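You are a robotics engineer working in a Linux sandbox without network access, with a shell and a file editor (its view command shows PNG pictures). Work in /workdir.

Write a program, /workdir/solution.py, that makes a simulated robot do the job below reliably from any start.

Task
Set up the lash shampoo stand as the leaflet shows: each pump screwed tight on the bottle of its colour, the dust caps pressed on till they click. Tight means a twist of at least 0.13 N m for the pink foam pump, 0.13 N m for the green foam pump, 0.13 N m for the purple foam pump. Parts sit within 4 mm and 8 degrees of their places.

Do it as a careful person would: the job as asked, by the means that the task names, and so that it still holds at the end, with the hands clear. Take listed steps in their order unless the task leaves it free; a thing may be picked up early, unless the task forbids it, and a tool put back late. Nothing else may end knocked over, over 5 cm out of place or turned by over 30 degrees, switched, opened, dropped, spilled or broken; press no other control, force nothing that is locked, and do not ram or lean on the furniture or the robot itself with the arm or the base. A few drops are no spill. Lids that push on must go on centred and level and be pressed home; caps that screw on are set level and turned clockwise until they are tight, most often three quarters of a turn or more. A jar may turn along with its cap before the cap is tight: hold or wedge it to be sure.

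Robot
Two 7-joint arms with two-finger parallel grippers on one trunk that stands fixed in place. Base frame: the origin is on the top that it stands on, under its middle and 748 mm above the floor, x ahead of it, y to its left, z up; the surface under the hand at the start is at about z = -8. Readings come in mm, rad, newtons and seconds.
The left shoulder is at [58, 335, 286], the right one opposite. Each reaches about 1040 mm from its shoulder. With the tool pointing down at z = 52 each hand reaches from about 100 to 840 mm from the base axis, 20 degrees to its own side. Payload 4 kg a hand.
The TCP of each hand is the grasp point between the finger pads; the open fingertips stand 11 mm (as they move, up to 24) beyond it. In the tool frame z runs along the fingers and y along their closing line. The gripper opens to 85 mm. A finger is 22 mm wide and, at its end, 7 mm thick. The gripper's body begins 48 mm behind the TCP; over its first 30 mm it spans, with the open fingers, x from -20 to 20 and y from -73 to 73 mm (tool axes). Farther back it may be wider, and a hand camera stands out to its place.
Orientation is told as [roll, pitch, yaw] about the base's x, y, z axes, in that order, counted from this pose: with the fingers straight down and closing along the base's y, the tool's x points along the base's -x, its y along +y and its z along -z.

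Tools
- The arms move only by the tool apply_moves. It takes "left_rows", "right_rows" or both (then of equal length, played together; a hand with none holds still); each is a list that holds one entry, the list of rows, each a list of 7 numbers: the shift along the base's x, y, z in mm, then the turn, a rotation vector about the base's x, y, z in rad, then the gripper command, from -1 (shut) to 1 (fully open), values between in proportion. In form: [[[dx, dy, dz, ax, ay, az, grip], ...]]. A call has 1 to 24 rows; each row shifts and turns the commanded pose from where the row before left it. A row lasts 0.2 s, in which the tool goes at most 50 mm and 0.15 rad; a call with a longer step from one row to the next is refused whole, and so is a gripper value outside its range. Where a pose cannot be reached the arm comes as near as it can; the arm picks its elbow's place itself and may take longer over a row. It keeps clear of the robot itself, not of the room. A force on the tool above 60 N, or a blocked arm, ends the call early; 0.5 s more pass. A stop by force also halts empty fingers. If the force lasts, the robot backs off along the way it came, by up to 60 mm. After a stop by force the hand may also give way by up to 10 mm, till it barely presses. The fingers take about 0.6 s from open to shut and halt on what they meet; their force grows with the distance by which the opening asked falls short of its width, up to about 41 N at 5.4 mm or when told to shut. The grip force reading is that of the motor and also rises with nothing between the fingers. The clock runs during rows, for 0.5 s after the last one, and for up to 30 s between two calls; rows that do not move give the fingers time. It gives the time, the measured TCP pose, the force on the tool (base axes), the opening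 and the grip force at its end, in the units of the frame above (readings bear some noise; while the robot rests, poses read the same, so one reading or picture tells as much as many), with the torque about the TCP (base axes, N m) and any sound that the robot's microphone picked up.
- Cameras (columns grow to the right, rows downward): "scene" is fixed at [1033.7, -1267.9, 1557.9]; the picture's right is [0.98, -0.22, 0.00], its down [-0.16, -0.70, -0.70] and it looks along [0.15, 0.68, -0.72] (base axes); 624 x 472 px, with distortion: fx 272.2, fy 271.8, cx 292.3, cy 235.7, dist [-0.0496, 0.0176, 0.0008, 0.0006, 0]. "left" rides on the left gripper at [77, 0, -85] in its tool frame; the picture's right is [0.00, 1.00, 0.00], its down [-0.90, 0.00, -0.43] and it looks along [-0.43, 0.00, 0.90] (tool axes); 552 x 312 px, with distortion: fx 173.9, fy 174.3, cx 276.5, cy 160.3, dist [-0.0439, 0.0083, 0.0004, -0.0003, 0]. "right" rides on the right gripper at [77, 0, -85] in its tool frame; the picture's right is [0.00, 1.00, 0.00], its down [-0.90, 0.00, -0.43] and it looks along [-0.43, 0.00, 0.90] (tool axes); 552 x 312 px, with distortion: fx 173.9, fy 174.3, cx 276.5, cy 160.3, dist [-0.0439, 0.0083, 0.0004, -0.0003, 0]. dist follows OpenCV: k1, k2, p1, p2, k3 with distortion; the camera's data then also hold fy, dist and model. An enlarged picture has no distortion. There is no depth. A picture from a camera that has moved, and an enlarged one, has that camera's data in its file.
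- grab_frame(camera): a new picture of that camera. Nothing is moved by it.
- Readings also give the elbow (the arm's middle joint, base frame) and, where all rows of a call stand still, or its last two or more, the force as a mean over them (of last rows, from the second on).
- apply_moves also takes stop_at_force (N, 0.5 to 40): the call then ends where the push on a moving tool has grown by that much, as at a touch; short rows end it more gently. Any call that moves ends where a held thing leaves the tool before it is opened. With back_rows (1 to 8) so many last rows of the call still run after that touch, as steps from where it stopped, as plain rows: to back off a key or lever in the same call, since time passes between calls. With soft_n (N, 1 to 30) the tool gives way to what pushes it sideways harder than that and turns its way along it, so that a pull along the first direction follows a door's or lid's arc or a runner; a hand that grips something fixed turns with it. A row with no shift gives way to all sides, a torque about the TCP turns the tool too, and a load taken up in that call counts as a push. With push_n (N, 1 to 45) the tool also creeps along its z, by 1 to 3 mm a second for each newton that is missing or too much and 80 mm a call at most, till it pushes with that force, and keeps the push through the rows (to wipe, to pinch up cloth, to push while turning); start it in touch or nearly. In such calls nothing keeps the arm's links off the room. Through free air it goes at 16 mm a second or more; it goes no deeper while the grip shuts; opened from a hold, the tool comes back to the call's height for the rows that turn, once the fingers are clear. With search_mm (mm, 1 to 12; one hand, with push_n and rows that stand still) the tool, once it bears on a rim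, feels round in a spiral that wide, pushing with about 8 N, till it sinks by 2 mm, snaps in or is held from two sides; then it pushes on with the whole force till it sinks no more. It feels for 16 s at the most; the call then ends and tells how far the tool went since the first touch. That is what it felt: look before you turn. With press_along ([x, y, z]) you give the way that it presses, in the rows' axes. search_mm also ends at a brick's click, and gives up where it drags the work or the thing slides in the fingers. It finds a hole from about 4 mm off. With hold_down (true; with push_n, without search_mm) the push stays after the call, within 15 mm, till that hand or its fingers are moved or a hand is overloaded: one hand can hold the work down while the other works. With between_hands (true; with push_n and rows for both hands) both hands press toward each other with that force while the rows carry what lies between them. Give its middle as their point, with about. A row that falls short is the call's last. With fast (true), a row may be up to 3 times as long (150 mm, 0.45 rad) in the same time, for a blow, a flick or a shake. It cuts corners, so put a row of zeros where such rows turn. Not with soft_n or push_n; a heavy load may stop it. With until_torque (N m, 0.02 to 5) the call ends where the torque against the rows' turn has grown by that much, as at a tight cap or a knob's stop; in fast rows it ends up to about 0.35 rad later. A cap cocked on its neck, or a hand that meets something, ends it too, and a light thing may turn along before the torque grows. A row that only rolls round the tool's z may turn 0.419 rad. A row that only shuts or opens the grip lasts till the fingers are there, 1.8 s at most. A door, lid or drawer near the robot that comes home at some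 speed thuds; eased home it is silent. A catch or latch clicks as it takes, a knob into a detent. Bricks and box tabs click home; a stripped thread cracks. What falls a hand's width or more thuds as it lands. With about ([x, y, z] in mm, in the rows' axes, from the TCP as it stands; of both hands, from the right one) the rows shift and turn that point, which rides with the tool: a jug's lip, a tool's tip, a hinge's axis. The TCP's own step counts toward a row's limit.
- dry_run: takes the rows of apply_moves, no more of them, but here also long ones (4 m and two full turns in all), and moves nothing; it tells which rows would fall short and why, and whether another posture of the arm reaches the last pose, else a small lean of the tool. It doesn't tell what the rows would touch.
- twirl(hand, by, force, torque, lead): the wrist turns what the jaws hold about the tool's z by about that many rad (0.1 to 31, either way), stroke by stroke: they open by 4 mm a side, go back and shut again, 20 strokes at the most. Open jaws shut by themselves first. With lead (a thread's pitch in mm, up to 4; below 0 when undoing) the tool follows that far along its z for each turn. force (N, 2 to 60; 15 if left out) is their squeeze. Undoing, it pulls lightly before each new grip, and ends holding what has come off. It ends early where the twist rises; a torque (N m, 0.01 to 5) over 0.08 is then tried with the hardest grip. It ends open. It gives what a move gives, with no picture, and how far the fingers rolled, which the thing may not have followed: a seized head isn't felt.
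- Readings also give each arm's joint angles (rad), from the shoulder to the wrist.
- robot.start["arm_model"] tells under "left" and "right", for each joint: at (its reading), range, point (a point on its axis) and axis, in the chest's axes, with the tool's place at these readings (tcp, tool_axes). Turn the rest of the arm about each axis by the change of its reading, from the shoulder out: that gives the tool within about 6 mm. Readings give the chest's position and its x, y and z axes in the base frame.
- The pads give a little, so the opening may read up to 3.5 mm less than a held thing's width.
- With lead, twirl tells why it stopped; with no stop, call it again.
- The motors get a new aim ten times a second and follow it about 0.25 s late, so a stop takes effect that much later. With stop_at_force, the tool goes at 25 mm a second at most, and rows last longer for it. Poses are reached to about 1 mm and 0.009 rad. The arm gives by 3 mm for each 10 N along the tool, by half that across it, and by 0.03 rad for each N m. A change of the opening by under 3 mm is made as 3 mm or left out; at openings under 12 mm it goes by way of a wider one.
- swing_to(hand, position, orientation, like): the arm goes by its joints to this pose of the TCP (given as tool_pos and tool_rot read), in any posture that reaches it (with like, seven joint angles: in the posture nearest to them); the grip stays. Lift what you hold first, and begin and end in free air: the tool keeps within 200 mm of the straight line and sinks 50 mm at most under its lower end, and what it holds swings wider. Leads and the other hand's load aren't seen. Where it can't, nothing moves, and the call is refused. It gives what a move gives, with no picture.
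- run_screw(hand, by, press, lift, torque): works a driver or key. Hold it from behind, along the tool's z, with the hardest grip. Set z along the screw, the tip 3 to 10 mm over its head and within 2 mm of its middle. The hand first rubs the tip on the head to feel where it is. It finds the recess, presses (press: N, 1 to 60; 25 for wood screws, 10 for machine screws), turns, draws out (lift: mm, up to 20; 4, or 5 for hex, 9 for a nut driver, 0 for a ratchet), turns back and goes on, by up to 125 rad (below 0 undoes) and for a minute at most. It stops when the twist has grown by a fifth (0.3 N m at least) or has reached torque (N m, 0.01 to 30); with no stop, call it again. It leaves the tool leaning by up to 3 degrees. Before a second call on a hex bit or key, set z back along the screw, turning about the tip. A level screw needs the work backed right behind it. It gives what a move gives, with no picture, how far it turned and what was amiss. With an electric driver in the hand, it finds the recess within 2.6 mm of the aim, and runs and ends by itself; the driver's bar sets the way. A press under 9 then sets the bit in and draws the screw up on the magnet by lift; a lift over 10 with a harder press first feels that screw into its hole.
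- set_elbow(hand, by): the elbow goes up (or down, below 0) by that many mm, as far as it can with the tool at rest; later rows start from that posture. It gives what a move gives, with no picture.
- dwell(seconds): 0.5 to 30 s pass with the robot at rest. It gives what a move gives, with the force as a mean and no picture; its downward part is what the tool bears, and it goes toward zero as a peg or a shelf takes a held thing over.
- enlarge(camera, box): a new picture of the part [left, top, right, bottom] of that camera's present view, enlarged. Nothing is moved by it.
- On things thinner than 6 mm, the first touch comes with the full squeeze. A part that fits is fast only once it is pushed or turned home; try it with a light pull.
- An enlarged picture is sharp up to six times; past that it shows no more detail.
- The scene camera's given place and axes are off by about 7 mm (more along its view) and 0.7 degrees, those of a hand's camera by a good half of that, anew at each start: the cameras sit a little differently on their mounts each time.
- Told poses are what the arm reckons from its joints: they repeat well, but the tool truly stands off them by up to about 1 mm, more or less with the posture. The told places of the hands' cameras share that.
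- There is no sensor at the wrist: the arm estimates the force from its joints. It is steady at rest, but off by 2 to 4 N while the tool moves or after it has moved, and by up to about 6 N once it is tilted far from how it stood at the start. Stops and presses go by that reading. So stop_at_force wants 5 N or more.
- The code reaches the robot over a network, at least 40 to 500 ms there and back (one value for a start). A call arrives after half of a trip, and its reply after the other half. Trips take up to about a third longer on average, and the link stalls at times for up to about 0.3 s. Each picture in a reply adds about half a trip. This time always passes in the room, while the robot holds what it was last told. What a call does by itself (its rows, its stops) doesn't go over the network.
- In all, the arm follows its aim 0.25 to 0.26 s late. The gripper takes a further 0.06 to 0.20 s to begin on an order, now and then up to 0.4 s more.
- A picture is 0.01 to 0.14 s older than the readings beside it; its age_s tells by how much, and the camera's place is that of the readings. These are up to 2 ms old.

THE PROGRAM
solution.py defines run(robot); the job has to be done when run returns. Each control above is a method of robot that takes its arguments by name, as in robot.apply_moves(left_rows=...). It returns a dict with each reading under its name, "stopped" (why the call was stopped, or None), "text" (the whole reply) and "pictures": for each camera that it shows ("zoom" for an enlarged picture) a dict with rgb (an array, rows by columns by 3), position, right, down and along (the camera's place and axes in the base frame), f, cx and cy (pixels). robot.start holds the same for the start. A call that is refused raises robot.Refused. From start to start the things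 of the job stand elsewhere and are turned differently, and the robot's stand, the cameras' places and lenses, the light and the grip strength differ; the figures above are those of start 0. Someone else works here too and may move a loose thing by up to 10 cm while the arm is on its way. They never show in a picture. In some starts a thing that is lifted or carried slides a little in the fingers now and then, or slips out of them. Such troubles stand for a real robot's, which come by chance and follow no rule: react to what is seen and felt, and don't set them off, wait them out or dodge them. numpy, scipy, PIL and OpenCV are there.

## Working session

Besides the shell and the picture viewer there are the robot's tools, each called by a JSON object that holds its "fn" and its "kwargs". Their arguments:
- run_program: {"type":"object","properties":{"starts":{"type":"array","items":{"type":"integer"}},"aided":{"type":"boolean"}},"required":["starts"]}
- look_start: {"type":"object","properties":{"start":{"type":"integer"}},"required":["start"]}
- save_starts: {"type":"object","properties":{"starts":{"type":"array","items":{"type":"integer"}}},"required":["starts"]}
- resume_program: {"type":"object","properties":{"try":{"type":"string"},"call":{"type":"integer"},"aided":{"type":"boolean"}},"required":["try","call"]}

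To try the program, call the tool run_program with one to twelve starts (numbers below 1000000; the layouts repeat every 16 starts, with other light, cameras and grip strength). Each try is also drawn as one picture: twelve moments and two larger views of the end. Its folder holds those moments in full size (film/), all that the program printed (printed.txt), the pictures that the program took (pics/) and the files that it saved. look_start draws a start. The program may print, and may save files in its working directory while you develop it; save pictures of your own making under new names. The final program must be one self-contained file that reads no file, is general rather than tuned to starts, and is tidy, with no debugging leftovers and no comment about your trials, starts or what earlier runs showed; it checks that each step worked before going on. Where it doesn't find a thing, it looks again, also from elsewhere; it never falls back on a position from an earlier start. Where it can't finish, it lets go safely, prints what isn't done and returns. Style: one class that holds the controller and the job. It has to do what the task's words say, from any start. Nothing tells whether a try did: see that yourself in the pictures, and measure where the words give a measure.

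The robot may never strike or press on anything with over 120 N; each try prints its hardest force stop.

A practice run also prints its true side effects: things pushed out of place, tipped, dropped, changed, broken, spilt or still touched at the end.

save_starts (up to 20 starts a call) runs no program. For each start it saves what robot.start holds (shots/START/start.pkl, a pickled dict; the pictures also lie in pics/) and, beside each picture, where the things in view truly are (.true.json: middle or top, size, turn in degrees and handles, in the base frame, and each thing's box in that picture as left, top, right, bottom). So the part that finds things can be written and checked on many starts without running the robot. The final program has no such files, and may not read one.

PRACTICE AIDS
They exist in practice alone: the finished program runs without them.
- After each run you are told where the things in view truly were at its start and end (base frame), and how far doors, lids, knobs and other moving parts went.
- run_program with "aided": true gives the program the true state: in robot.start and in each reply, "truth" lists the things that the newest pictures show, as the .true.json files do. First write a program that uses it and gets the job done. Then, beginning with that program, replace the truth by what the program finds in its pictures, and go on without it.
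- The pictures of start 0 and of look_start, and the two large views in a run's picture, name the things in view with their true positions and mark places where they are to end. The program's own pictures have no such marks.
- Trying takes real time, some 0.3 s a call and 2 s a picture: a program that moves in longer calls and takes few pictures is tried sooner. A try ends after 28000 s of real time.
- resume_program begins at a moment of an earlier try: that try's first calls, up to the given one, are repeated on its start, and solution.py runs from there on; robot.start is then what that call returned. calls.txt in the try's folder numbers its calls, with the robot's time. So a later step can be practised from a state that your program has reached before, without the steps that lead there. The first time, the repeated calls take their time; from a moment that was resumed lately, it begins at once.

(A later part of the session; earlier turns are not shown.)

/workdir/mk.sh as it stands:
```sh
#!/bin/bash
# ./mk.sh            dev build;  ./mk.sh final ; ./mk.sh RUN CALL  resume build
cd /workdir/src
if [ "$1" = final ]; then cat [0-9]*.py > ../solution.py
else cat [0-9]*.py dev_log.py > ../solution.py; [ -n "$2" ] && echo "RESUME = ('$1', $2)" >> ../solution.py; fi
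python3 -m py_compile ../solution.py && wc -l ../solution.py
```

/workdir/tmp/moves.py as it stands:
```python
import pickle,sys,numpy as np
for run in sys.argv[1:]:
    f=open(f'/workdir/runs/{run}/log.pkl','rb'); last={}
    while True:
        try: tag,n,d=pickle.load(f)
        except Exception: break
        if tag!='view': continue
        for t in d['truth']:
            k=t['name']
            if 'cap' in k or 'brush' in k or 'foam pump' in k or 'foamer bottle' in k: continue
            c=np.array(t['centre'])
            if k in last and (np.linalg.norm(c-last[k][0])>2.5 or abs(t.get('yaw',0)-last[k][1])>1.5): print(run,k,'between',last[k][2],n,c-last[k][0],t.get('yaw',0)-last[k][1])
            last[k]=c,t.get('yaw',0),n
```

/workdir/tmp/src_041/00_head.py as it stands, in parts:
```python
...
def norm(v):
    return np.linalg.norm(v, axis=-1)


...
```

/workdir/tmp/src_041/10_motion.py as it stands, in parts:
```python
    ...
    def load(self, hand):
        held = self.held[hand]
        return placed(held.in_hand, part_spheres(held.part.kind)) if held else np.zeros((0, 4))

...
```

{"fn": "run_program", "kwargs": {"starts": [130,131,132,133,134,135,136,137,138,139,140]}}

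```text
start 130: the program ran to its end; ended at 1776 s after 1094 calls; force stops 0; side effects: none; picture: runs/042_start130/film.png
truly, at the start (base frame, mm): foamer stand middle [495.0, -71.0, 10.0], turned -39.0 degrees; pink foamer bottle middle [345.0, -245.0, 47.0], turned -162.0 degrees; green foamer bottle middle [206.0, -334.0, 47.0], turned 145.0 degrees; purple foamer bottle middle [428.0, -294.0, 47.0], turned 52.0 degrees; cleansing brush middle [226.0, -291.0, 49.0], turned 45.0 degrees; cleansing brush middle [283.0, -234.0, 49.0], turned 45.0 degrees; pink foam pump middle [712.0, 296.0, 19.0], turned 78.0 degrees; green foam pump middle [605.0, 181.0, 18.0], turned -37.0 degrees; clear dust cap middle [754.0, 49.0, 17.0], turned 45.0 degrees; purple foam pump middle [619.0, 32.0, 18.0], turned 44.0 degrees; clear dust cap middle [833.0, 55.0, 17.0], turned 142.0 degrees; lash shampoo stand leaflet middle [298.0, 104.0, 126.0], turned 45.0 degrees; bottle tray middle [297.0, -305.0, 9.0], turned 45.0 degrees; pump tray middle [712.0, 92.0, 35.0], turned 45.0 degrees; pink staff t-shirt middle [422.0, 557.0, 42.0], its own corners (two of the hem, then the upper outer ends) [[492.0, 495.0, 2.0], [401.0, 552.0, 0.0], [571.0, 588.0, 10.0], [426.0, 466.0, 0.0]], the middle of its top edge [369.0, 659.0, 3.0], 12% lying open
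truly, at the end (base frame, mm): foamer stand middle [497.0, -75.0, 10.0], turned -39.0 degrees; pink foamer bottle middle [452.0, -23.0, 49.0], turned 167.0 degrees; green foamer bottle middle [505.0, -66.0, 49.0], turned 73.0 degrees; purple foamer bottle middle [558.0, -109.0, 49.0], turned 43.0 degrees; cleansing brush middle [507.0, -118.0, 51.0], turned -130.0 degrees; cleansing brush middle [453.0, -76.0, 51.0], turned -150.0 degrees; pink foam pump middle [452.0, -23.0, 71.0], turned 105.0 degrees; clear dust cap middle [452.0, -23.0, 117.0], turned -31.0 degrees; green foam pump middle [505.0, -66.0, 71.0], turned 36.0 degrees; clear dust cap middle [505.0, -66.0, 117.0], turned -10.0 degrees; purple foam pump middle [558.0, -109.0, 71.0], turned 122.0 degrees; clear dust cap middle [558.0, -109.0, 117.0], turned 87.0 degrees; pink staff t-shirt middle [422.0, 557.0, 42.0], its own corners (two of the hem, then the upper outer ends) [[492.0, 495.0, 2.0], [401.0, 552.0, 0.0], [571.0, 588.0, 10.0], [426.0, 466.0, 0.0]], the middle of its top edge [369.0, 659.0, 3.0], 12% lying open; linen tub middle [433.0, 579.0, 36.0], turned 43.0 degrees; bottle tray middle [297.0, -305.0, 9.0], turned 45.0 degrees
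truly, parts that move: blonde brow powder case lid turns from 0 (shut) to 105 (open) degrees: -0 at the start, -0 to -0 on the way, -0 at the end; rose blush compact lid turns from 0 (shut) to 105 (open) degrees: 17.2 at the start, 17.2 to 17.2 on the way, 17.2 at the end; nude eye palette lid turns from 0 (shut) to 105 (open) degrees: 99.3 at the start, 99.3 to 99.3 on the way, 99.3 at the end
The stand is set up.

start 131: the program ran to its end; ended at 1754 s after 1254 calls; force stops 0; side effects: none; picture: runs/042_start131/film.png
truly, at the start (base frame, mm): foamer stand middle [446.0, 0.0, 7.0], turned -107.0 degrees; pink foamer bottle middle [197.0, -209.0, 45.0], turned 83.0 degrees; green foamer bottle middle [367.0, -289.0, 45.0], turned 144.0 degrees; purple foamer bottle middle [330.0, -402.0, 45.0], turned -145.0 degrees; cleansing brush middle [236.0, -250.0, 46.0], turned 45.0 degrees; cleansing brush middle [292.0, -193.0, 46.0], turned 45.0 degrees; pink foam pump middle [736.0, 315.0, 10.0], turned 79.0 degrees; clear dust cap middle [683.0, 63.0, 14.0], turned -33.0 degrees; green foam pump middle [642.0, 166.0, 16.0], turned -111.0 degrees; clear dust cap middle [743.0, 162.0, 14.0], turned -13.0 degrees; purple foam pump middle [510.0, 211.0, 16.0], turned 7.0 degrees; clear dust cap middle [756.0, 220.0, 14.0], turned 52.0 degrees; pump tray middle [664.0, 200.0, 32.0], turned 52.0 degrees; lash shampoo stand leaflet middle [281.0, 132.0, 124.0], turned 52.0 degrees; bottle tray middle [306.0, -264.0, 6.0], turned 45.0 degrees
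truly, at the end (base frame, mm): foamer stand middle [446.0, 0.0, 7.0], turned -107.0 degrees; pink foamer bottle middle [478.0, 61.0, 47.0], turned 79.0 degrees; green foamer bottle middle [458.0, -4.0, 47.0], turned 142.0 degrees; purple foamer bottle middle [438.0, -70.0, 47.0], turned -172.0 degrees; cleansing brush middle [429.0, 42.0, 48.0], turned -125.0 degrees; cleansing brush middle [409.0, -24.0, 48.0], turned 90.0 degrees; pink foam pump middle [478.0, 61.0, 69.0], turned -90.0 degrees; clear dust cap middle [478.0, 61.0, 114.0], turned -78.0 degrees; green foam pump middle [458.0, -4.0, 69.0], turned -143.0 degrees; clear dust cap middle [438.0, -70.0, 114.0], turned -48.0 degrees; purple foam pump middle [438.0, -70.0, 69.0], turned 27.0 degrees; clear dust cap middle [458.0, -4.0, 114.0], turned 43.0 degrees; pink staff t-shirt middle [337.0, 592.0, 40.0], its own corners (two of the hem, then the upper outer ends) [[415.0, 539.0, 0.0], [316.0, 584.0, -2.0], [480.0, 641.0, 8.0], [353.0, 502.0, -3.0]], the middle of its top edge [271.0, 687.0, 1.0], 12% lying open; linen tub middle [344.0, 615.0, 34.0], turned 51.0 degrees; bottle tray middle [306.0, -263.0, 6.0], turned 45.0 degrees
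truly, parts that move: blonde brow powder case lid turns from 0 (shut) to 105 (open) degrees: -0 at the start, -0 to -0 on the way, -0 at the end; rose blush compact lid turns from 0 (shut) to 105 (open) degrees: -0 at the start, -0 to -0 on the way, -0 at the end; nude eye palette lid turns from 0 (shut) to 105 (open) degrees: 100.9 at the start, 100.9 to 100.9 on the way, 100.9 at the end
Setback: the cap slipped out of the fingers.
Setback: the cap seems to be upside down.
The stand is set up.

start 132: the program ran to its end; ended at 1488 s after 1046 calls; force stops 0; side effects: none; picture: runs/042_start132/film.png
truly, at the start (base frame, mm): foamer stand middle [514.0, 90.0, 14.0], turned -112.0 degrees; pink foamer bottle middle [531.0, -129.0, 51.0], turned 40.0 degrees; green foamer bottle middle [473.0, -237.0, 51.0], turned 85.0 degrees; purple foamer bottle middle [530.0, -298.0, 51.0], turned -151.0 degrees; cleansing brush middle [433.0, -226.0, 53.0], turned 82.0 degrees; cleansing brush middle [445.0, -147.0, 53.0], turned 82.0 degrees; pink foam pump middle [536.0, 363.0, 22.0], turned 102.0 degrees; clear dust cap middle [649.0, 330.0, 21.0], turned 59.0 degrees; green foam pump middle [555.0, 440.0, 22.0], turned 120.0 degrees; clear dust cap middle [661.0, 403.0, 21.0], turned -93.0 degrees; purple foam pump middle [445.0, 317.0, 30.0], turned 93.0 degrees; clear dust cap middle [664.0, 475.0, 21.0], turned -88.0 degrees; lash shampoo stand leaflet middle [252.0, 198.0, 130.0], turned 84.0 degrees; pump tray middle [557.0, 420.0, 39.0], turned 84.0 degrees; bottle tray middle [499.0, -195.0, 13.0], turned 82.0 degrees
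truly, at the end (base frame, mm): foamer stand middle [514.0, 90.0, 14.0], turned -112.0 degrees; pink foamer bottle middle [552.0, 149.0, 53.0], turned 86.0 degrees; green foamer bottle middle [526.0, 85.0, 53.0], turned 140.0 degrees; purple foamer bottle middle [500.0, 21.0, 53.0], turned -86.0 degrees; cleansing brush middle [475.0, 70.0, 55.0], turned -100.0 degrees; cleansing brush middle [500.0, 132.0, 55.0], turned -141.0 degrees; pink foam pump middle [552.0, 149.0, 75.0], turned -72.0 degrees; clear dust cap middle [500.0, 21.0, 121.0], turned 13.0 degrees; green foam pump middle [526.0, 85.0, 75.0], turned 48.0 degrees; clear dust cap middle [552.0, 149.0, 121.0], turned -108.0 degrees; purple foam pump middle [500.0, 21.0, 75.0], turned 26.0 degrees; clear dust cap middle [526.0, 85.0, 121.0], turned -144.0 degrees; pink staff t-shirt middle [47.0, 564.0, 46.0], its own corners (two of the hem, then the upper outer ends) [[141.0, 563.0, 6.0], [35.0, 546.0, 4.0], [140.0, 684.0, 14.0], [110.0, 498.0, 4.0]], the middle of its top edge [-60.0, 607.0, 7.0], 12% lying open; pump tray middle [557.0, 420.0, 39.0], turned 84.0 degrees; blonde brow powder case lid middle [412.0, 872.0, 130.0], turned to -0.0 degrees (shut 0.0, open 105.0); lash shampoo stand leaflet middle [252.0, 198.0, 130.0], turned 84.0 degrees
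truly, parts that move: blonde brow powder case lid turns from 0 (shut) to 105 (open) degrees: -0 at the start, -0 to -0 on the way, -0 at the end; rose blush compact lid turns from 0 (shut) to 105 (open) degrees: -0 at the start, -0 to -0 on the way, -0 at the end; nude eye palette lid turns from 0 (shut) to 105 (open) degrees: 95.3 at the start, 95.3 to 95.3 on the way, 95.3 at the end
Setback: the cap is no longer where it was.
The stand is set up.

start 133: the program ran to its end; ended at 1791 s after 1293 calls; force stops 0; side effects: none; picture: runs/042_start133/film.png
truly, at the start (base frame, mm): foamer stand middle [592.0, 127.0, 14.0], turned -92.0 degrees; pink foamer bottle middle [561.0, -91.0, 51.0], turned 90.0 degrees; green foamer bottle middle [638.0, -259.0, 51.0], turned -104.0 degrees; purple foamer bottle middle [553.0, -271.0, 51.0], turned -80.0 degrees; cleansing brush middle [489.0, -204.0, 53.0], turned 83.0 degrees; cleansing brush middle [499.0, -124.0, 53.0], turned 83.0 degrees; pink foam pump middle [602.0, 374.0, 22.0], turned 85.0 degrees; clear dust cap middle [653.0, 335.0, 21.0], turned 75.0 degrees; green foam pump middle [621.0, 444.0, 22.0], turned 135.0 degrees; clear dust cap middle [707.0, 343.0, 21.0], turned -110.0 degrees; purple foam pump middle [487.0, 473.0, 22.0], turned 18.0 degrees; clear dust cap middle [742.0, 457.0, 21.0], turned 113.0 degrees; lash shampoo stand leaflet middle [289.0, 92.0, 131.0], turned 88.0 degrees; bottle tray middle [553.0, -171.0, 13.0], turned 83.0 degrees; pump tray middle [613.0, 420.0, 39.0], turned 75.0 degrees
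truly, at the end (base frame, mm): foamer stand middle [593.0, 126.0, 14.0], turned -91.0 degrees; pink foamer bottle middle [607.0, 193.0, 53.0], turned 138.0 degrees; green foamer bottle middle [606.0, 125.0, 53.0], turned 10.0 degrees; purple foamer bottle middle [604.0, 57.0, 53.0], turned -35.0 degrees; cleansing brush middle [565.0, 93.0, 55.0], turned 103.0 degrees; cleansing brush middle [566.0, 161.0, 55.0], turned 118.0 degrees; pink foam pump middle [607.0, 193.0, 75.0], turned -18.0 degrees; clear dust cap middle [606.0, 125.0, 121.0], turned 21.0 degrees; green foam pump middle [606.0, 125.0, 75.0], turned 37.0 degrees; clear dust cap middle [607.0, 193.0, 121.0], turned -153.0 degrees; purple foam pump middle [604.0, 57.0, 75.0], turned 78.0 degrees; clear dust cap middle [604.0, 57.0, 121.0], turned 57.0 degrees; pink staff t-shirt middle [88.0, 550.0, 47.0], its own corners (two of the hem, then the upper outer ends) [[183.0, 548.0, 6.0], [76.0, 532.0, 4.0], [181.0, 670.0, 15.0], [151.0, 483.0, 4.0]], the middle of its top edge [-18.0, 593.0, 8.0], 12% lying open; linen tub middle [82.0, 573.0, 40.0], turned 84.0 degrees; blonde brow powder case lid middle [454.0, 857.0, 130.0], turned to -0.0 degrees (shut 0.0, open 105.0); blonde brow powder case middle [453.0, 857.0, 123.0], turned 84.0 degrees
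truly, parts that move: blonde brow powder case lid turns from 0 (shut) to 105 (open) degrees: -0 at the start, -0 to -0 on the way, -0 at the end; rose blush compact lid turns from 0 (shut) to 105 (open) degrees: -0 at the start, -0 to -0 on the way, -0 at the end; nude eye palette lid turns from 0 (shut) to 105 (open) degrees: 99.1 at the start, 99.1 to 99.1 on the way, 99.1 at the end
Setback: the cap is no longer where it was.
The stand is set up.

start 134: the program ran to its end; ended at 1587 s after 1016 calls; force stops 0; side effects: none; picture: runs/042_start134/film.png
truly, at the start (base frame, mm): foamer stand middle [440.0, -3.0, 7.0], turned -43.0 degrees; pink foamer bottle middle [306.0, -283.0, 45.0], turned 37.0 degrees; green foamer bottle middle [424.0, -213.0, 45.0], turned 131.0 degrees; purple foamer bottle middle [175.0, -166.0, 45.0], turned -45.0 degrees; cleansing brush middle [239.0, -153.0, 46.0], turned 41.0 degrees; cleansing brush middle [299.0, -100.0, 46.0], turned 41.0 degrees; pink foam pump middle [503.0, 105.0, 10.0], turned -147.0 degrees; clear dust cap middle [668.0, 92.0, 14.0], turned 42.0 degrees; green foam pump middle [526.0, 208.0, 21.0], turned -114.0 degrees; clear dust cap middle [722.0, 167.0, 14.0], turned 8.0 degrees; purple foam pump middle [734.0, -11.0, 17.0], turned -20.0 degrees; clear dust cap middle [793.0, 141.0, 14.0], turned -92.0 degrees; lash shampoo stand leaflet middle [292.0, 183.0, 124.0], turned 42.0 degrees; bottle tray middle [309.0, -172.0, 6.0], turned 41.0 degrees; pump tray middle [681.0, 185.0, 32.0], turned 42.0 degrees
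truly, at the end (base frame, mm): foamer stand middle [439.0, -3.0, 7.0], turned -42.0 degrees; pink foamer bottle middle [397.0, 53.0, 47.0], turned 86.0 degrees; green foamer bottle middle [449.0, 6.0, 47.0], turned 94.0 degrees; purple foamer bottle middle [498.0, -40.0, 47.0], turned 66.0 degrees; cleansing brush middle [447.0, -46.0, 48.0], turned -116.0 degrees; cleansing brush middle [395.0, -2.0, 48.0], turned -93.0 degrees; pink foam pump middle [397.0, 53.0, 69.0], turned -91.0 degrees; clear dust cap middle [397.0, 53.0, 114.0], turned 53.0 degrees; green foam pump middle [449.0, 6.0, 69.0], turned -173.0 degrees; clear dust cap middle [449.0, 6.0, 114.0], turned -2.0 degrees; purple foam pump middle [498.0, -40.0, 69.0], turned -48.0 degrees; clear dust cap middle [498.0, -40.0, 114.0], turned -126.0 degrees; pink staff t-shirt middle [378.0, 621.0, 40.0], its own corners (two of the hem, then the upper outer ends) [[449.0, 558.0, 0.0], [357.0, 615.0, -2.0], [527.0, 652.0, 8.0], [383.0, 529.0, -3.0]], the middle of its top edge [325.0, 723.0, 1.0], 12% lying open; linen tub middle [389.0, 642.0, 34.0], turned 44.0 degrees; lash shampoo stand leaflet middle [292.0, 183.0, 124.0], turned 42.0 degrees
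truly, parts that move: blonde brow powder case lid turns from 0 (shut) to 105 (open) degrees: -0 at the start, -0 to -0 on the way, -0 at the end; rose blush compact lid turns from 0 (shut) to 105 (open) degrees: -0 at the start, -0 to -0 on the way, -0 at the end; nude eye palette lid turns from 0 (shut) to 105 (open) degrees: 101.2 at the start, 101.2 to 101.2 on the way, 101.2 at the end
The stand is set up.

start 135: the program ran to its end; ended at 1465 s after 1012 calls; force stops 0; side effects: none; picture: runs/042_start135/film.png
truly, at the start (base frame, mm): foamer stand middle [606.0, 344.0, 12.0], turned -165.0 degrees; pink foamer bottle middle [627.0, 55.0, 50.0], turned 38.0 degrees; green foamer bottle middle [606.0, -58.0, 50.0], turned -9.0 degrees; purple foamer bottle middle [525.0, 112.0, 50.0], turned -58.0 degrees; cleansing brush middle [574.0, 5.0, 51.0], turned 87.0 degrees; cleansing brush middle [578.0, 84.0, 51.0], turned 87.0 degrees; pink foam pump middle [413.0, 663.0, 28.0], turned -45.0 degrees; clear dust cap middle [591.0, 564.0, 19.0], turned 57.0 degrees; green foam pump middle [531.0, 626.0, 21.0], turned 142.0 degrees; clear dust cap middle [647.0, 639.0, 19.0], turned 75.0 degrees; purple foam pump middle [521.0, 439.0, 14.0], turned -81.0 degrees; clear dust cap middle [585.0, 645.0, 19.0], turned 4.0 degrees; pump tray middle [561.0, 624.0, 37.0], turned 98.0 degrees; lash shampoo stand leaflet middle [292.0, 184.0, 129.0], turned 100.0 degrees
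truly, at the end (base frame, mm): foamer stand middle [608.0, 344.0, 12.0], turned -165.0 degrees; pink foamer bottle middle [678.0, 351.0, 52.0], turned -7.0 degrees; green foamer bottle middle [613.0, 332.0, 52.0], turned 49.0 degrees; purple foamer bottle middle [547.0, 315.0, 52.0], turned -34.0 degrees; cleansing brush middle [634.0, 380.0, 53.0], turned -4.0 degrees; cleansing brush middle [568.0, 362.0, 53.0], turned 117.0 degrees; pink foam pump middle [678.0, 351.0, 74.0], turned 38.0 degrees; clear dust cap middle [613.0, 332.0, 119.0], turned 14.0 degrees; green foam pump middle [613.0, 332.0, 74.0], turned -144.0 degrees; clear dust cap middle [678.0, 351.0, 119.0], turned 27.0 degrees; purple foam pump middle [547.0, 315.0, 74.0], turned -7.0 degrees; clear dust cap middle [547.0, 315.0, 119.0], turned -77.0 degrees; pump tray middle [561.0, 624.0, 37.0], turned 98.0 degrees; lash shampoo stand leaflet middle [292.0, 184.0, 129.0], turned 100.0 degrees
truly, parts that move: rose blush compact lid turns from 0 (shut) to 105 (open) degrees: -0 at the start, -0 to -0 on the way, -0 at the end; nude eye palette lid turns from 0 (shut) to 105 (open) degrees: 99.1 at the start, 99.1 to 99.1 on the way, 99.1 at the end; blonde brow powder case lid turns from 0 (shut) to 105 (open) degrees: -0 at the start, -0 to -0 on the way, -0 at the end
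Setback: the cap is no longer where it was.
The stand is set up.

start 136: the program ran to its end; ended at 2214 s after 1313 calls; force stops 0; side effects: none; picture: runs/042_start136/film.png
truly, at the start (base frame, mm): foamer stand middle [434.0, 20.0, 8.0], turned 105.0 degrees; pink foamer bottle middle [305.0, -201.0, 45.0], turned 36.0 degrees; green foamer bottle middle [142.0, -154.0, 45.0], turned 24.0 degrees; purple foamer bottle middle [289.0, -328.0, 45.0], turned 51.0 degrees; cleansing brush middle [173.0, -201.0, 47.0], turned 51.0 degrees; cleansing brush middle [222.0, -138.0, 47.0], turned 51.0 degrees; pink foam pump middle [614.0, 298.0, 23.0], turned -64.0 degrees; clear dust cap middle [624.0, 125.0, 15.0], turned 61.0 degrees; green foam pump middle [654.0, 251.0, 16.0], turned -3.0 degrees; clear dust cap middle [622.0, 24.0, 9.0], turned 139.0 degrees; purple foam pump middle [782.0, 145.0, 23.0], turned 176.0 degrees; clear dust cap middle [736.0, 171.0, 15.0], turned -17.0 degrees; lash shampoo stand leaflet middle [261.0, 206.0, 124.0], turned 44.0 degrees; pump tray middle [663.0, 226.0, 33.0], turned 50.0 degrees; bottle tray middle [245.0, -207.0, 7.0], turned 51.0 degrees
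truly, at the end (base frame, mm): foamer stand middle [435.0, 21.0, 8.0], turned 105.0 degrees; pink foamer bottle middle [442.0, -49.0, 47.0], turned 68.0 degrees; green foamer bottle middle [424.0, 18.0, 47.0], turned 10.0 degrees; purple foamer bottle middle [406.0, 82.0, 47.0], turned 107.0 degrees; cleansing brush middle [453.0, 60.0, 49.0], turned 154.0 degrees; cleansing brush middle [471.0, -4.0, 49.0], turned 76.0 degrees; pink foam pump middle [442.0, -49.0, 69.0], turned 176.0 degrees; clear dust cap middle [406.0, 82.0, 114.0], turned 65.0 degrees; green foam pump middle [424.0, 18.0, 69.0], turned -5.0 degrees; clear dust cap middle [442.0, -49.0, 114.0], turned 113.0 degrees; purple foam pump middle [406.0, 82.0, 69.0], turned 84.0 degrees; clear dust cap middle [424.0, 18.0, 114.0], turned -27.0 degrees; pink staff t-shirt middle [324.0, 651.0, 40.0], its own corners (two of the hem, then the upper outer ends) [[398.0, 592.0, 0.0], [303.0, 645.0, -2.0], [472.0, 689.0, 8.0], [333.0, 560.0, -2.0]], the middle of its top edge [267.0, 751.0, 1.0], 12% lying open; linen tub middle [334.0, 673.0, 34.0], turned 46.0 degrees; lash shampoo stand leaflet middle [261.0, 206.0, 124.0], turned 44.0 degrees
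truly, parts that move: blonde brow powder case lid turns from 0 (shut) to 105 (open) degrees: -0 at the start, -0 to -0 on the way, -0 at the end; rose blush compact lid turns from 0 (shut) to 105 (open) degrees: 13.5 at the start, 13.5 to 13.5 on the way, 13.5 at the end; nude eye palette lid turns from 0 (shut) to 105 (open) degrees: 95.5 at the start, 95.5 to 95.5 on the way, 95.5 at the end
Setback: the pink pump does not sit in its place.
Setback: the brush slipped out of the fingers.
The stand is set up.

start 137: the program ran to its end; ended at 1575 s after 1055 calls; force stops 0; side effects: none; picture: runs/042_start137/film.png
truly, at the start (base frame, mm): foamer stand middle [492.0, 14.0, 10.0], turned 141.0 degrees; pink foamer bottle middle [318.0, -132.0, 47.0], turned 17.0 degrees; green foamer bottle middle [212.0, -183.0, 47.0], turned -58.0 degrees; purple foamer bottle middle [435.0, -265.0, 47.0], turned 25.0 degrees; cleansing brush middle [238.0, -242.0, 49.0], turned 56.0 degrees; cleansing brush middle [283.0, -176.0, 49.0], turned 56.0 degrees; pink foam pump middle [734.0, 319.0, 18.0], turned 165.0 degrees; clear dust cap middle [709.0, 103.0, 17.0], turned 52.0 degrees; green foam pump middle [654.0, 212.0, 18.0], turned -46.0 degrees; clear dust cap middle [765.0, 184.0, 17.0], turned -136.0 degrees; purple foam pump middle [531.0, 233.0, 18.0], turned 18.0 degrees; clear dust cap middle [765.0, 255.0, 17.0], turned 55.0 degrees; lash shampoo stand leaflet middle [244.0, 154.0, 126.0], turned 54.0 degrees; bottle tray middle [310.0, -243.0, 9.0], turned 56.0 degrees; pump tray middle [678.0, 253.0, 35.0], turned 52.0 degrees
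truly, at the end (base frame, mm): foamer stand middle [491.0, 15.0, 10.0], turned 141.0 degrees; pink foamer bottle middle [538.0, -37.0, 49.0], turned 55.0 degrees; green foamer bottle middle [484.0, 5.0, 49.0], turned -39.0 degrees; purple foamer bottle middle [431.0, 47.0, 49.0], turned 4.0 degrees; cleansing brush middle [483.0, 58.0, 51.0], turned 81.0 degrees; cleansing brush middle [534.0, 13.0, 51.0], turned 80.0 degrees; pink foam pump middle [538.0, -37.0, 71.0], turned -6.0 degrees; clear dust cap middle [431.0, 47.0, 116.0], turned -14.0 degrees; green foam pump middle [484.0, 5.0, 71.0], turned 64.0 degrees; clear dust cap middle [538.0, -37.0, 116.0], turned -159.0 degrees; purple foam pump middle [431.0, 47.0, 71.0], turned 121.0 degrees; clear dust cap middle [484.0, 5.0, 116.0], turned 43.0 degrees; pink staff t-shirt middle [317.0, 636.0, 42.0], its own corners (two of the hem, then the upper outer ends) [[396.0, 584.0, 2.0], [297.0, 628.0, 0.0], [460.0, 687.0, 10.0], [334.0, 546.0, 0.0]], the middle of its top edge [251.0, 730.0, 3.0], 12% lying open; linen tub middle [325.0, 659.0, 36.0], turned 51.0 degrees
truly, parts that move: blonde brow powder case lid turns from 0 (shut) to 105 (open) degrees: -0 at the start, -0 to -0 on the way, -0 at the end; rose blush compact lid turns from 0 (shut) to 105 (open) degrees: -0 at the start, -0 to -0 on the way, -0 at the end; nude eye palette lid turns from 0 (shut) to 105 (open) degrees: 105 at the start, 105 to 105 on the way, 105 at the end
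Setback: the green pump is no longer where it was.
The stand is set up.

start 138: the program ran to its end; ended at 1477 s after 1068 calls; force stops 0; side effects: none; picture: runs/042_start138/film.png
truly, at the start (base frame, mm): foamer stand middle [502.0, -58.0, 15.0], turned 26.0 degrees; pink foamer bottle middle [322.0, -404.0, 52.0], turned -12.0 degrees; green foamer bottle middle [342.0, -182.0, 52.0], turned 20.0 degrees; purple foamer bottle middle [419.0, -324.0, 52.0], turned 59.0 degrees; cleansing brush middle [255.0, -287.0, 54.0], turned 46.0 degrees; cleansing brush middle [310.0, -229.0, 54.0], turned 46.0 degrees; pink foam pump middle [701.0, 341.0, 30.0], turned -157.0 degrees; clear dust cap middle [807.0, 126.0, 22.0], turned -67.0 degrees; green foam pump middle [688.0, 133.0, 23.0], turned -80.0 degrees; clear dust cap middle [713.0, -31.0, 16.0], turned -124.0 degrees; purple foam pump middle [776.0, 228.0, 21.0], turned 161.0 degrees; clear dust cap middle [774.0, 57.0, 22.0], turned 6.0 degrees; lash shampoo stand leaflet middle [291.0, 135.0, 131.0], turned 45.0 degrees; bottle tray middle [326.0, -299.0, 14.0], turned 46.0 degrees; pump tray middle [714.0, 165.0, 40.0], turned 48.0 degrees
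truly, at the end (base frame, mm): foamer stand middle [504.0, -59.0, 15.0], turned 25.0 degrees; pink foamer bottle middle [437.0, -76.0, 54.0], turned -16.0 degrees; green foamer bottle middle [499.0, -49.0, 54.0], turned 10.0 degrees; purple foamer bottle middle [562.0, -20.0, 54.0], turned 68.0 degrees; cleansing brush middle [486.0, -99.0, 56.0], turned -4.0 degrees; cleansing brush middle [548.0, -71.0, 56.0], turned 41.0 degrees; pink foam pump middle [437.0, -76.0, 76.0], turned -73.0 degrees; clear dust cap middle [499.0, -49.0, 122.0], turned -122.0 degrees; green foam pump middle [499.0, -49.0, 76.0], turned -23.0 degrees; clear dust cap middle [437.0, -76.0, 122.0], turned -64.0 degrees; purple foam pump middle [562.0, -20.0, 76.0], turned 106.0 degrees; clear dust cap middle [562.0, -20.0, 122.0], turned -41.0 degrees; pink staff t-shirt middle [397.0, 582.0, 47.0], its own corners (two of the hem, then the upper outer ends) [[472.0, 524.0, 7.0], [377.0, 575.0, 5.0], [544.0, 622.0, 15.0], [408.0, 491.0, 5.0]], the middle of its top edge [338.0, 680.0, 8.0], 12% lying open; linen tub middle [407.0, 604.0, 41.0], turned 47.0 degrees; bottle tray middle [326.0, -299.0, 14.0], turned 46.0 degrees
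truly, parts that move: blonde brow powder case lid turns from 0 (shut) to 105 (open) degrees: -0 at the start, -0 to -0 on the way, -0 at the end; rose blush compact lid turns from 0 (shut) to 105 (open) degrees: 6.6 at the start, 6.6 to 6.6 on the way, 6.6 at the end; nude eye palette lid turns from 0 (shut) to 105 (open) degrees: 100.2 at the start, 100.2 to 100.2 on the way, 100.2 at the end
The stand is set up.

start 139: the program ran to its end; ended at 1517 s after 1013 calls; force stops 0; side effects: none; picture: runs/042_start139/film.png
truly, at the start (base frame, mm): foamer stand middle [490.0, -33.0, 9.0], turned -139.0 degrees; pink foamer bottle middle [309.0, -136.0, 46.0], turned 89.0 degrees; green foamer bottle middle [499.0, -262.0, 46.0], turned -132.0 degrees; purple foamer bottle middle [313.0, -342.0, 46.0], turned -25.0 degrees; cleansing brush middle [282.0, -263.0, 48.0], turned 55.0 degrees; cleansing brush middle [328.0, -198.0, 48.0], turned 55.0 degrees; pink foam pump middle [695.0, 372.0, 17.0], turned -48.0 degrees; clear dust cap middle [696.0, 89.0, 16.0], turned -65.0 degrees; green foam pump middle [609.0, 108.0, 11.0], turned -86.0 degrees; clear dust cap middle [780.0, 146.0, 16.0], turned -85.0 degrees; purple foam pump middle [697.0, 198.0, 17.0], turned 27.0 degrees; clear dust cap middle [760.0, 239.0, 16.0], turned 65.0 degrees; lash shampoo stand leaflet middle [300.0, 149.0, 125.0], turned 57.0 degrees; bottle tray middle [354.0, -265.0, 8.0], turned 55.0 degrees; pump tray middle [700.0, 204.0, 34.0], turned 51.0 degrees
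truly, at the end (base frame, mm): foamer stand middle [491.0, -33.0, 9.0], turned -139.0 degrees; pink foamer bottle middle [551.0, 1.0, 48.0], turned 67.0 degrees; green foamer bottle middle [500.0, -43.0, 48.0], turned -84.0 degrees; purple foamer bottle middle [447.0, -88.0, 48.0], turned 19.0 degrees; cleansing brush middle [499.0, 11.0, 50.0], turned -165.0 degrees; cleansing brush middle [447.0, -33.0, 50.0], turned -126.0 degrees; pink foam pump middle [551.0, 1.0, 70.0], turned -145.0 degrees; clear dust cap middle [500.0, -43.0, 116.0], turned -96.0 degrees; green foam pump middle [500.0, -43.0, 70.0], turned 111.0 degrees; clear dust cap middle [551.0, 1.0, 116.0], turned -140.0 degrees; purple foam pump middle [447.0, -88.0, 70.0], turned 160.0 degrees; clear dust cap middle [447.0, -88.0, 116.0], turned 0.0 degrees; pink staff t-shirt middle [351.0, 603.0, 41.0], its own corners (two of the hem, then the upper outer ends) [[430.0, 551.0, 1.0], [331.0, 595.0, -1.0], [495.0, 653.0, 10.0], [368.0, 513.0, -1.0]], the middle of its top edge [286.0, 698.0, 3.0], 12% lying open; linen tub middle [359.0, 626.0, 35.0], turned 51.0 degrees; bottle tray middle [354.0, -265.0, 8.0], turned 55.0 degrees
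truly, parts that move: rose blush compact lid turns from 0 (shut) to 105 (open) degrees: -0 at the start, -0 to -0 on the way, -0 at the end; blonde brow powder case lid turns from 0 (shut) to 105 (open) degrees: 13.6 at the start, 13.6 to 13.6 on the way, 13.6 at the end; nude eye palette lid turns from 0 (shut) to 105 (open) degrees: 93.7 at the start, 93.7 to 93.7 on the way, 93.7 at the end
The stand is set up.

start 140: the simulator could not run this start; take another
```

```bash
cd /workdir; cp solution.py tmp/solution_042.py; ls runs/042_start136 runs/042_start136/film; python3 - <<'E'
from PIL import Image
import glob
for r in sorted(glob.glob('runs/042_start13*'))[:1]:
    for f in sorted(glob.glob(r+'/film/*')): print(f, Image.open(f).size)
E
head -c 600 runs/042_start136/calls.txt
```

```text
runs/042_start136:
calls.txt
film
film.png
pics
printed.txt
solution.py

runs/042_start136/film:
00_0s.png
01_46s.png
02_95s.png
03_196s.png
04_329s.png
05_506s.png
06_739s.png
07_923s.png
08_1143s.png
09_1483s.png
10_1823s.png
11_2214s.png
runs/042_start130/film/00_0s.png (640, 400)
runs/042_start130/film/01_49s.png (640, 400)
runs/042_start130/film/02_93s.png (640, 400)
runs/042_start130/film/03_149s.png (640, 400)
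runs/042_start130/film/04_273s.png (640, 400)
runs/042_start130/film/05_424s.png (640, 400)
runs/042_start130/film/06_650s.png (640, 400)
runs/042_start130/film/07_852s.png (640, 400)
runs/042_start130/film/08_1052s.png (640, 400)
runs/042_start130/film/09_1232s.png (640, 400)
runs/042_start130/film/10_1518s.png (640, 400)
runs/042_start130/film/11_1776s.png (640, 400)
1 0.9 s apply_moves
2 1.9 s apply_moves
3 5.5 s swing_to
4 8.7 s swing_to
5 12.3 s swing_to
6 12.6 s enlarge
7 13.1 s enlarge
8 14.5 s swing_to
9 14.9 s enlarge
10 15.4 s enlarge
11 18.9 s swing_to
12 19.2 s enlarge
13 19.6 s enlarge
14 21.1 s swing_to
15 21.4 s enlarge
16 21.9 s enlarge
17 24.4 s swing_to
18 24.7 s enlarge
19 25.2 s enlarge
20 26.8 s swing_to
21 27.1 s enlarge
22 27.6 s enlarge
23 29.4 s swing_to
24 29.7 s enlarge
25 30.2 s enlarge
26 31.6 s swing_to
27 31.9 s enlarge
28 32.4 s enlarge
29 34.7 s swing_to
30 35.1 s enlarge
31 35.5 s enlarge
32 36.9 s swing_to
33 37.3 s enlarge
```

View /workdir/runs/042_start136/film.png

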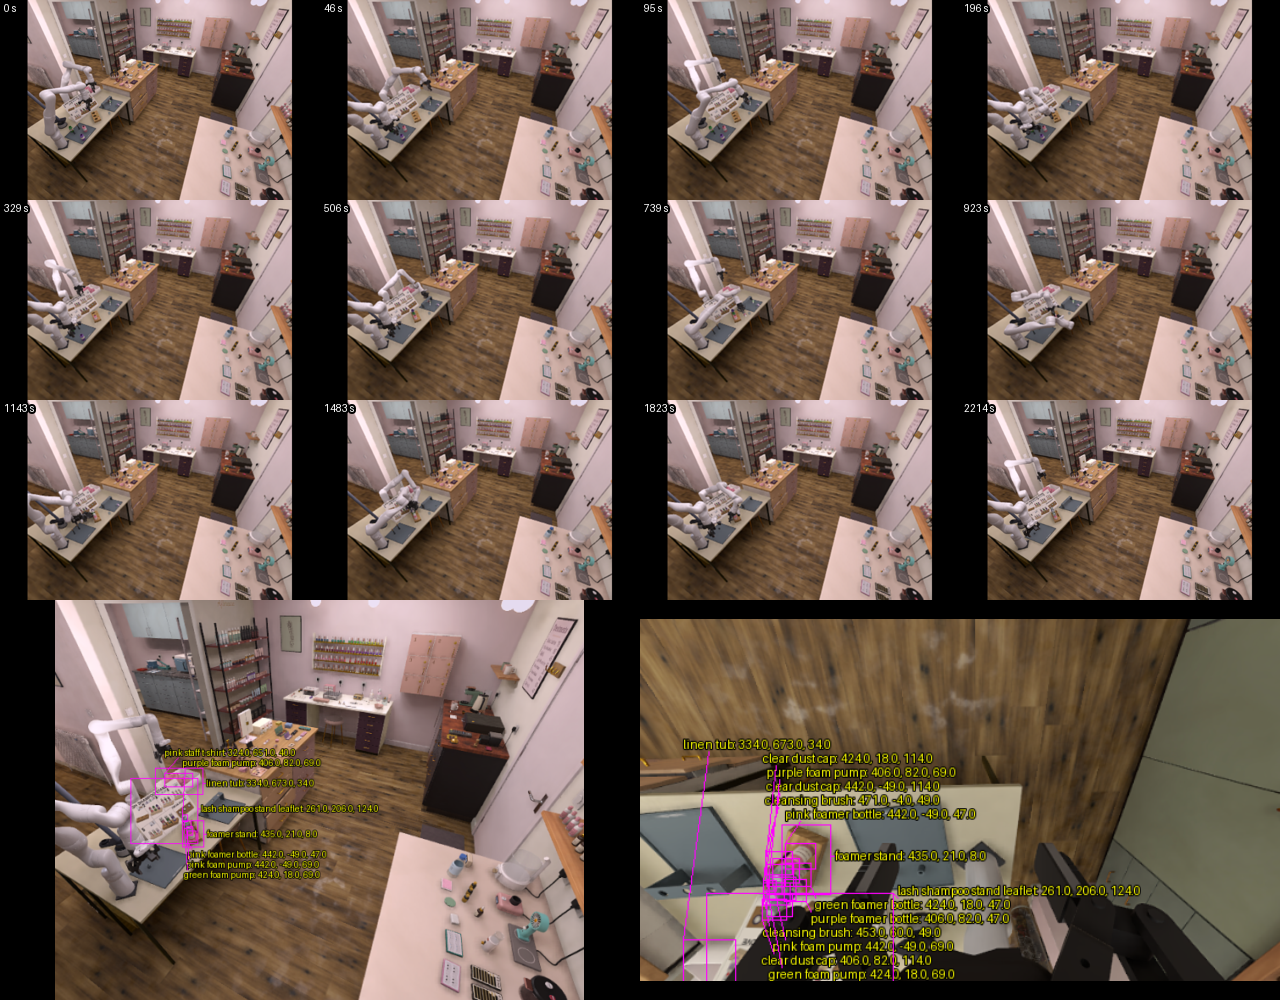

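```bash
cd /workdir; cat > tmp/ends.py <<'E'
import sys, glob
from PIL import Image, ImageDraw
runs = [r for p in sys.argv[1:] for r in sorted(glob.glob(f'runs/{p}*')) if glob.glob(r + '/pics/*.png')]
W, H = 480, 300
m = Image.new('RGB', (W * 4, H * -(-len(runs) // 4)))
for i, r in enumerate(runs):
    fs = sorted(glob.glob(r + '/pics/*zoom*.png') or glob.glob(r + '/pics/*.png'), key=lambda f: int(f.split('/')[-1].split('_')[0]))
    im = Image.open(fs[-1]).convert('RGB'); im.thumbnail((W, H)); ImageDraw.Draw(im).text((4, 4), r[5:] + ' ' + fs[-1].split('/')[-1], fill='yellow')
    m.paste(im, (i % 4 * W, i // 4 * H))
m.save('tmp/m.png')
E
python3 tmp/ends.py 042; ls runs/042_start136/pics | wc -l; ls runs/042_start136/pics | tail -4; df -h . | tail -1
```

```text
470
985_zoom.json
985_zoom.png
988_zoom.json
988_zoom.png
/dev/vda        252G  8.8G   73G  11% /
```

View /workdir/tmp/m.png

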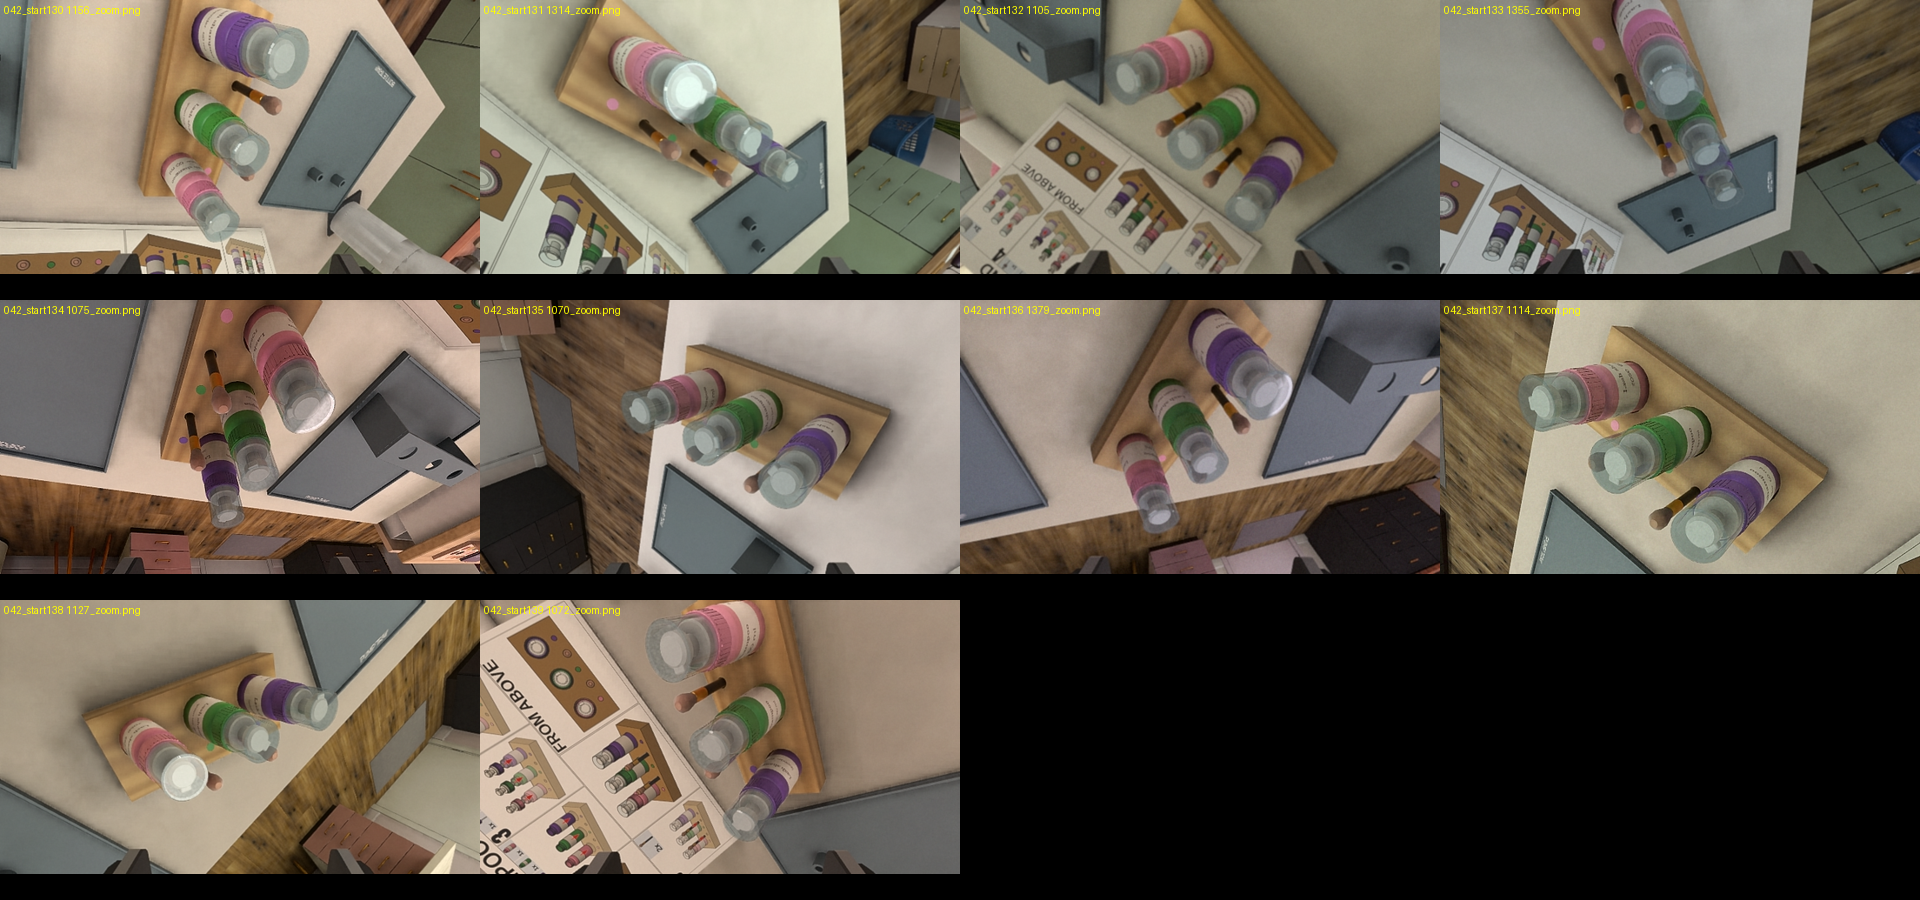

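```bash
cd /workdir; cat tmp/lg.py | head -40; cat > tmp/final_err.py <<'E'
import sys, glob, pickle, numpy as np
np.set_printoptions(precision=1, suppress=True, linewidth=200)
for r in [r for p in sys.argv[1:] for r in sorted(glob.glob(f'runs/{p}*'))]:
    f = open(r + '/log.pkl', 'rb'); views = []
    try:
        while True:
            tag, n, d = pickle.load(f)
            if tag == 'view': views.append(d['truth'])
    except EOFError: pass
    first = next(t for v in views for t in v if t['name'] == 'foamer stand')
    T = {}
    for v in views[-3:]:
        for t in v: T[t['name'], tuple(np.round(np.array(t['centre']) / 20))] = t
    st = next(t for t in T.values() if t['name'] == 'foamer stand'); a = np.radians(st['yaw']); R = np.array([[np.cos(a), np.sin(a)], [-np.sin(a), np.cos(a)]])
    out = {}
    for t in T.values():
        k = next((k for k in ('foamer bottle', 'foam pump', 'dust cap', 'cleansing brush') if k in t['name']), None)
        if not k: continue
        p = R @ (np.array(t['centre'][:2]) - st['centre'][:2])
        P = np.array([(-34, -28), (34, -28)] if 'brush' in k else [(-68, 12), (0, 12), (68, 12)])
        out.setdefault(k, []).append((np.linalg.norm(P - p, axis=1).min(), t['tilt'], t['centre'][2] - st['centre'][2]))
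    print(r[5:], 'stand', np.array(st['centre'][:2]) - first['centre'][:2], {k.split()[1]: np.max(v, 0).round(1).tolist() for k, v in out.items()})
E
python3 tmp/final_err.py 041; python3 tmp/moves.py 041_start119 041_start121; grep -h "twist {'push" runs/041*/log.txt | awk '{print $NF}' | sort -n | tr '\n' ' '; grep -h " team " runs/041*/log.txt | grep -c None
```

```text
exec(open('/workdir/tmp/data.py').read())
class Log:
    def __init__(s,run):
        s.ev=[]; f=open(f'/workdir/runs/{run}/log.pkl','rb'); s.field=None; s.raw={}; s.cache={}
        while True:
            try: e=pickle.load(f)
            except (EOFError,pickle.UnpicklingError): break
            if e[0]=='view': s.raw[e[2]['id']]=e[2]
            elif e[0]=='field': s.field=e[2]['field']; s.field.distance=s.field.distance.astype(np.float32)
            else: s.ev.append(e)
    def event(s,n,tag=None,k=0):
        E=[e for e in s.ev if (tag is None or e[0]==tag)]; m=min(E,key=lambda e:abs(e[1]-n))[1]
        return [e for e in E if e[1]==m][k][2]
    def job(s,n,tag=None,k=0):
        j=LashStandJob.__new__(LashStandJob); j.field=s.field; j.arm_model=ARM; vars(j).update(pickle.loads(pickle.dumps(s.event(n,tag,k)['state']))); return j
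    def view(s,i):
        if i not in s.cache:
            d=dict(s.raw[i]); v=Record(**d); v.rgb=cv2.imdecode(d['jpg'],1); j=s.job(i); j.held={h:None for h in HANDS}; j.prepare(v); v.load=d['load']; s.cache[i]=v
        return s.cache[i]
    def show(s,i,z=1,tag=None):
        v=s.view(i); j=s.job(i,tag); im=cv2.resize(bgr(v),None,fx=z,fy=z,interpolation=cv2.INTER_CUBIC)
        for p in j.parts:
            if p.foot is not None: draw(j,v,p.kind,j.part_pose(p),[p],im,z)
        h=j.held[v.hand]
        if h: draw(j,v,h.part.kind,v.tool@h.in_hand,['load'],im,z)
        cv2.putText(im,str(i),(3,14),0,.5,(0,0,255),1); return im
def plan_view(j,z=3):
    H=(j.field.distance<0).sum(2).T*8.
    im=cv2.applyColorMap(np.uint8(np.clip(H*.85,0,255)),cv2.COLORMAP_TURBO); im[H==0]=0; im=cv2.resize(im,None,fx=z,fy=z,interpolation=0)
    px=lambda q:((q[...,:2]-j.field.origin[:2]+4)/8*z).astype(np.int32)
    for pose,half in j.boxes([]):
        q=transform(pose,np.array([(-1,-1,1),(1,-1,1),(1,1,1),(-1,1,1)])*half); cv2.polylines(im,[px(q)],True,(255,255,255),1)
    for p in j.parts:
        if p.foot is not None:
            for s in placed(j.part_pose(p),part_spheres(p.kind)): cv2.circle(im,tuple(int(v) for v in px(s)),int(s[3]/8*z),dict(pink=(180,120,255),green=(0,255,0),purple=(255,0,160)).get(p.colour,(200,200,200)),-1)
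    return im
041_start119 stand [4. 1.] {'bottle': [1.6, 0.0, 40.0], 'brush': [2.0, 3.0, 41.0], 'pump': [1.6, 0.0, 62.0], 'cap': [1.6, 0.0, 107.0]}
041_start120 stand [1. 1.] {'bottle': [1.2, 0.0, 39.0], 'brush': [1.2, 0.0, 41.0], 'pump': [1.2, 0.0, 61.0], 'cap': [1.2, 0.0, 106.0]}
041_start121 stand [-3.  4.] {'bottle': [1.5, 0.0, 39.0], 'brush': [1.5, 1.0, 41.0], 'pump': [1.5, 0.0, 61.0], 'cap': [1.5, 0.0, 106.0]}
041_start122 stand [1. 0.] {'bottle': [2.0, 0.0, 39.0], 'brush': [1.1, 0.0, 41.0], 'pump': [2.0, 0.0, 61.0], 'cap': [2.0, 0.0, 107.0]}
041_start123 stand [ 1. -1.] {'bottle': [1.1, 0.0, 39.0], 'brush': [1.6, 0.0, 41.0], 'pump': [1.1, 0.0, 61.0], 'cap': [1.1, 0.0, 107.0]}
041_start125 stand [0. 0.] {'bottle': [1.5, 0.0, 40.0], 'brush': [0.9, 0.0, 41.0], 'pump': [1.5, 0.0, 62.0], 'cap': [1.5, 0.0, 107.0]}
041_start126 stand [-1. -1.] {'bottle': [2.0, 0.0, 40.0], 'brush': [1.4, 0.0, 41.0], 'pump': [2.0, 0.0, 61.0], 'cap': [2.0, 0.0, 107.0]}
041_start127 stand [0. 0.] {'bottle': [1.9, 0.0, 39.0], 'brush': [1.5, 0.0, 41.0], 'pump': [1.9, 0.0, 61.0], 'cap': [1.9, 0.0, 107.0]}
041_start128 stand [ 0. -1.] {'bottle': [1.4, 0.0, 39.0], 'brush': [1.5, 0.0, 41.0], 'pump': [1.4, 0.0, 61.0], 'cap': [1.4, 0.0, 107.0]}
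041_start129 stand [0. 1.] {'bottle': [1.9, 0.0, 39.0], 'brush': [1.5, 0.0, 41.0], 'pump': [1.9, 0.0, 61.0], 'cap': [1.9, 0.0, 107.0]}
041_start119 foamer stand between 359 431 [2. 2. 0.] 0.0
-0.02 0.02 0.41 0.42 0.44 0.46 0.54 0.59 0.60 0.67 0.74 0.76 0.77 0.78 0.85 0.91 0.96 0.97 1.06 1.07 1.13 1.16 1.42 1.47 1.49 1.54 1.63 1.64 1.69 1.72 1.74 2.09 0
```

```bash
cd /workdir; ./mk.sh; echo "DROPS = 0.06" >> solution.py; tail -2 solution.py
```

```text
2153 ../solution.py
RESUME = None; LIMIT = 1000; DROPS = 0
DROPS = 0.06
```

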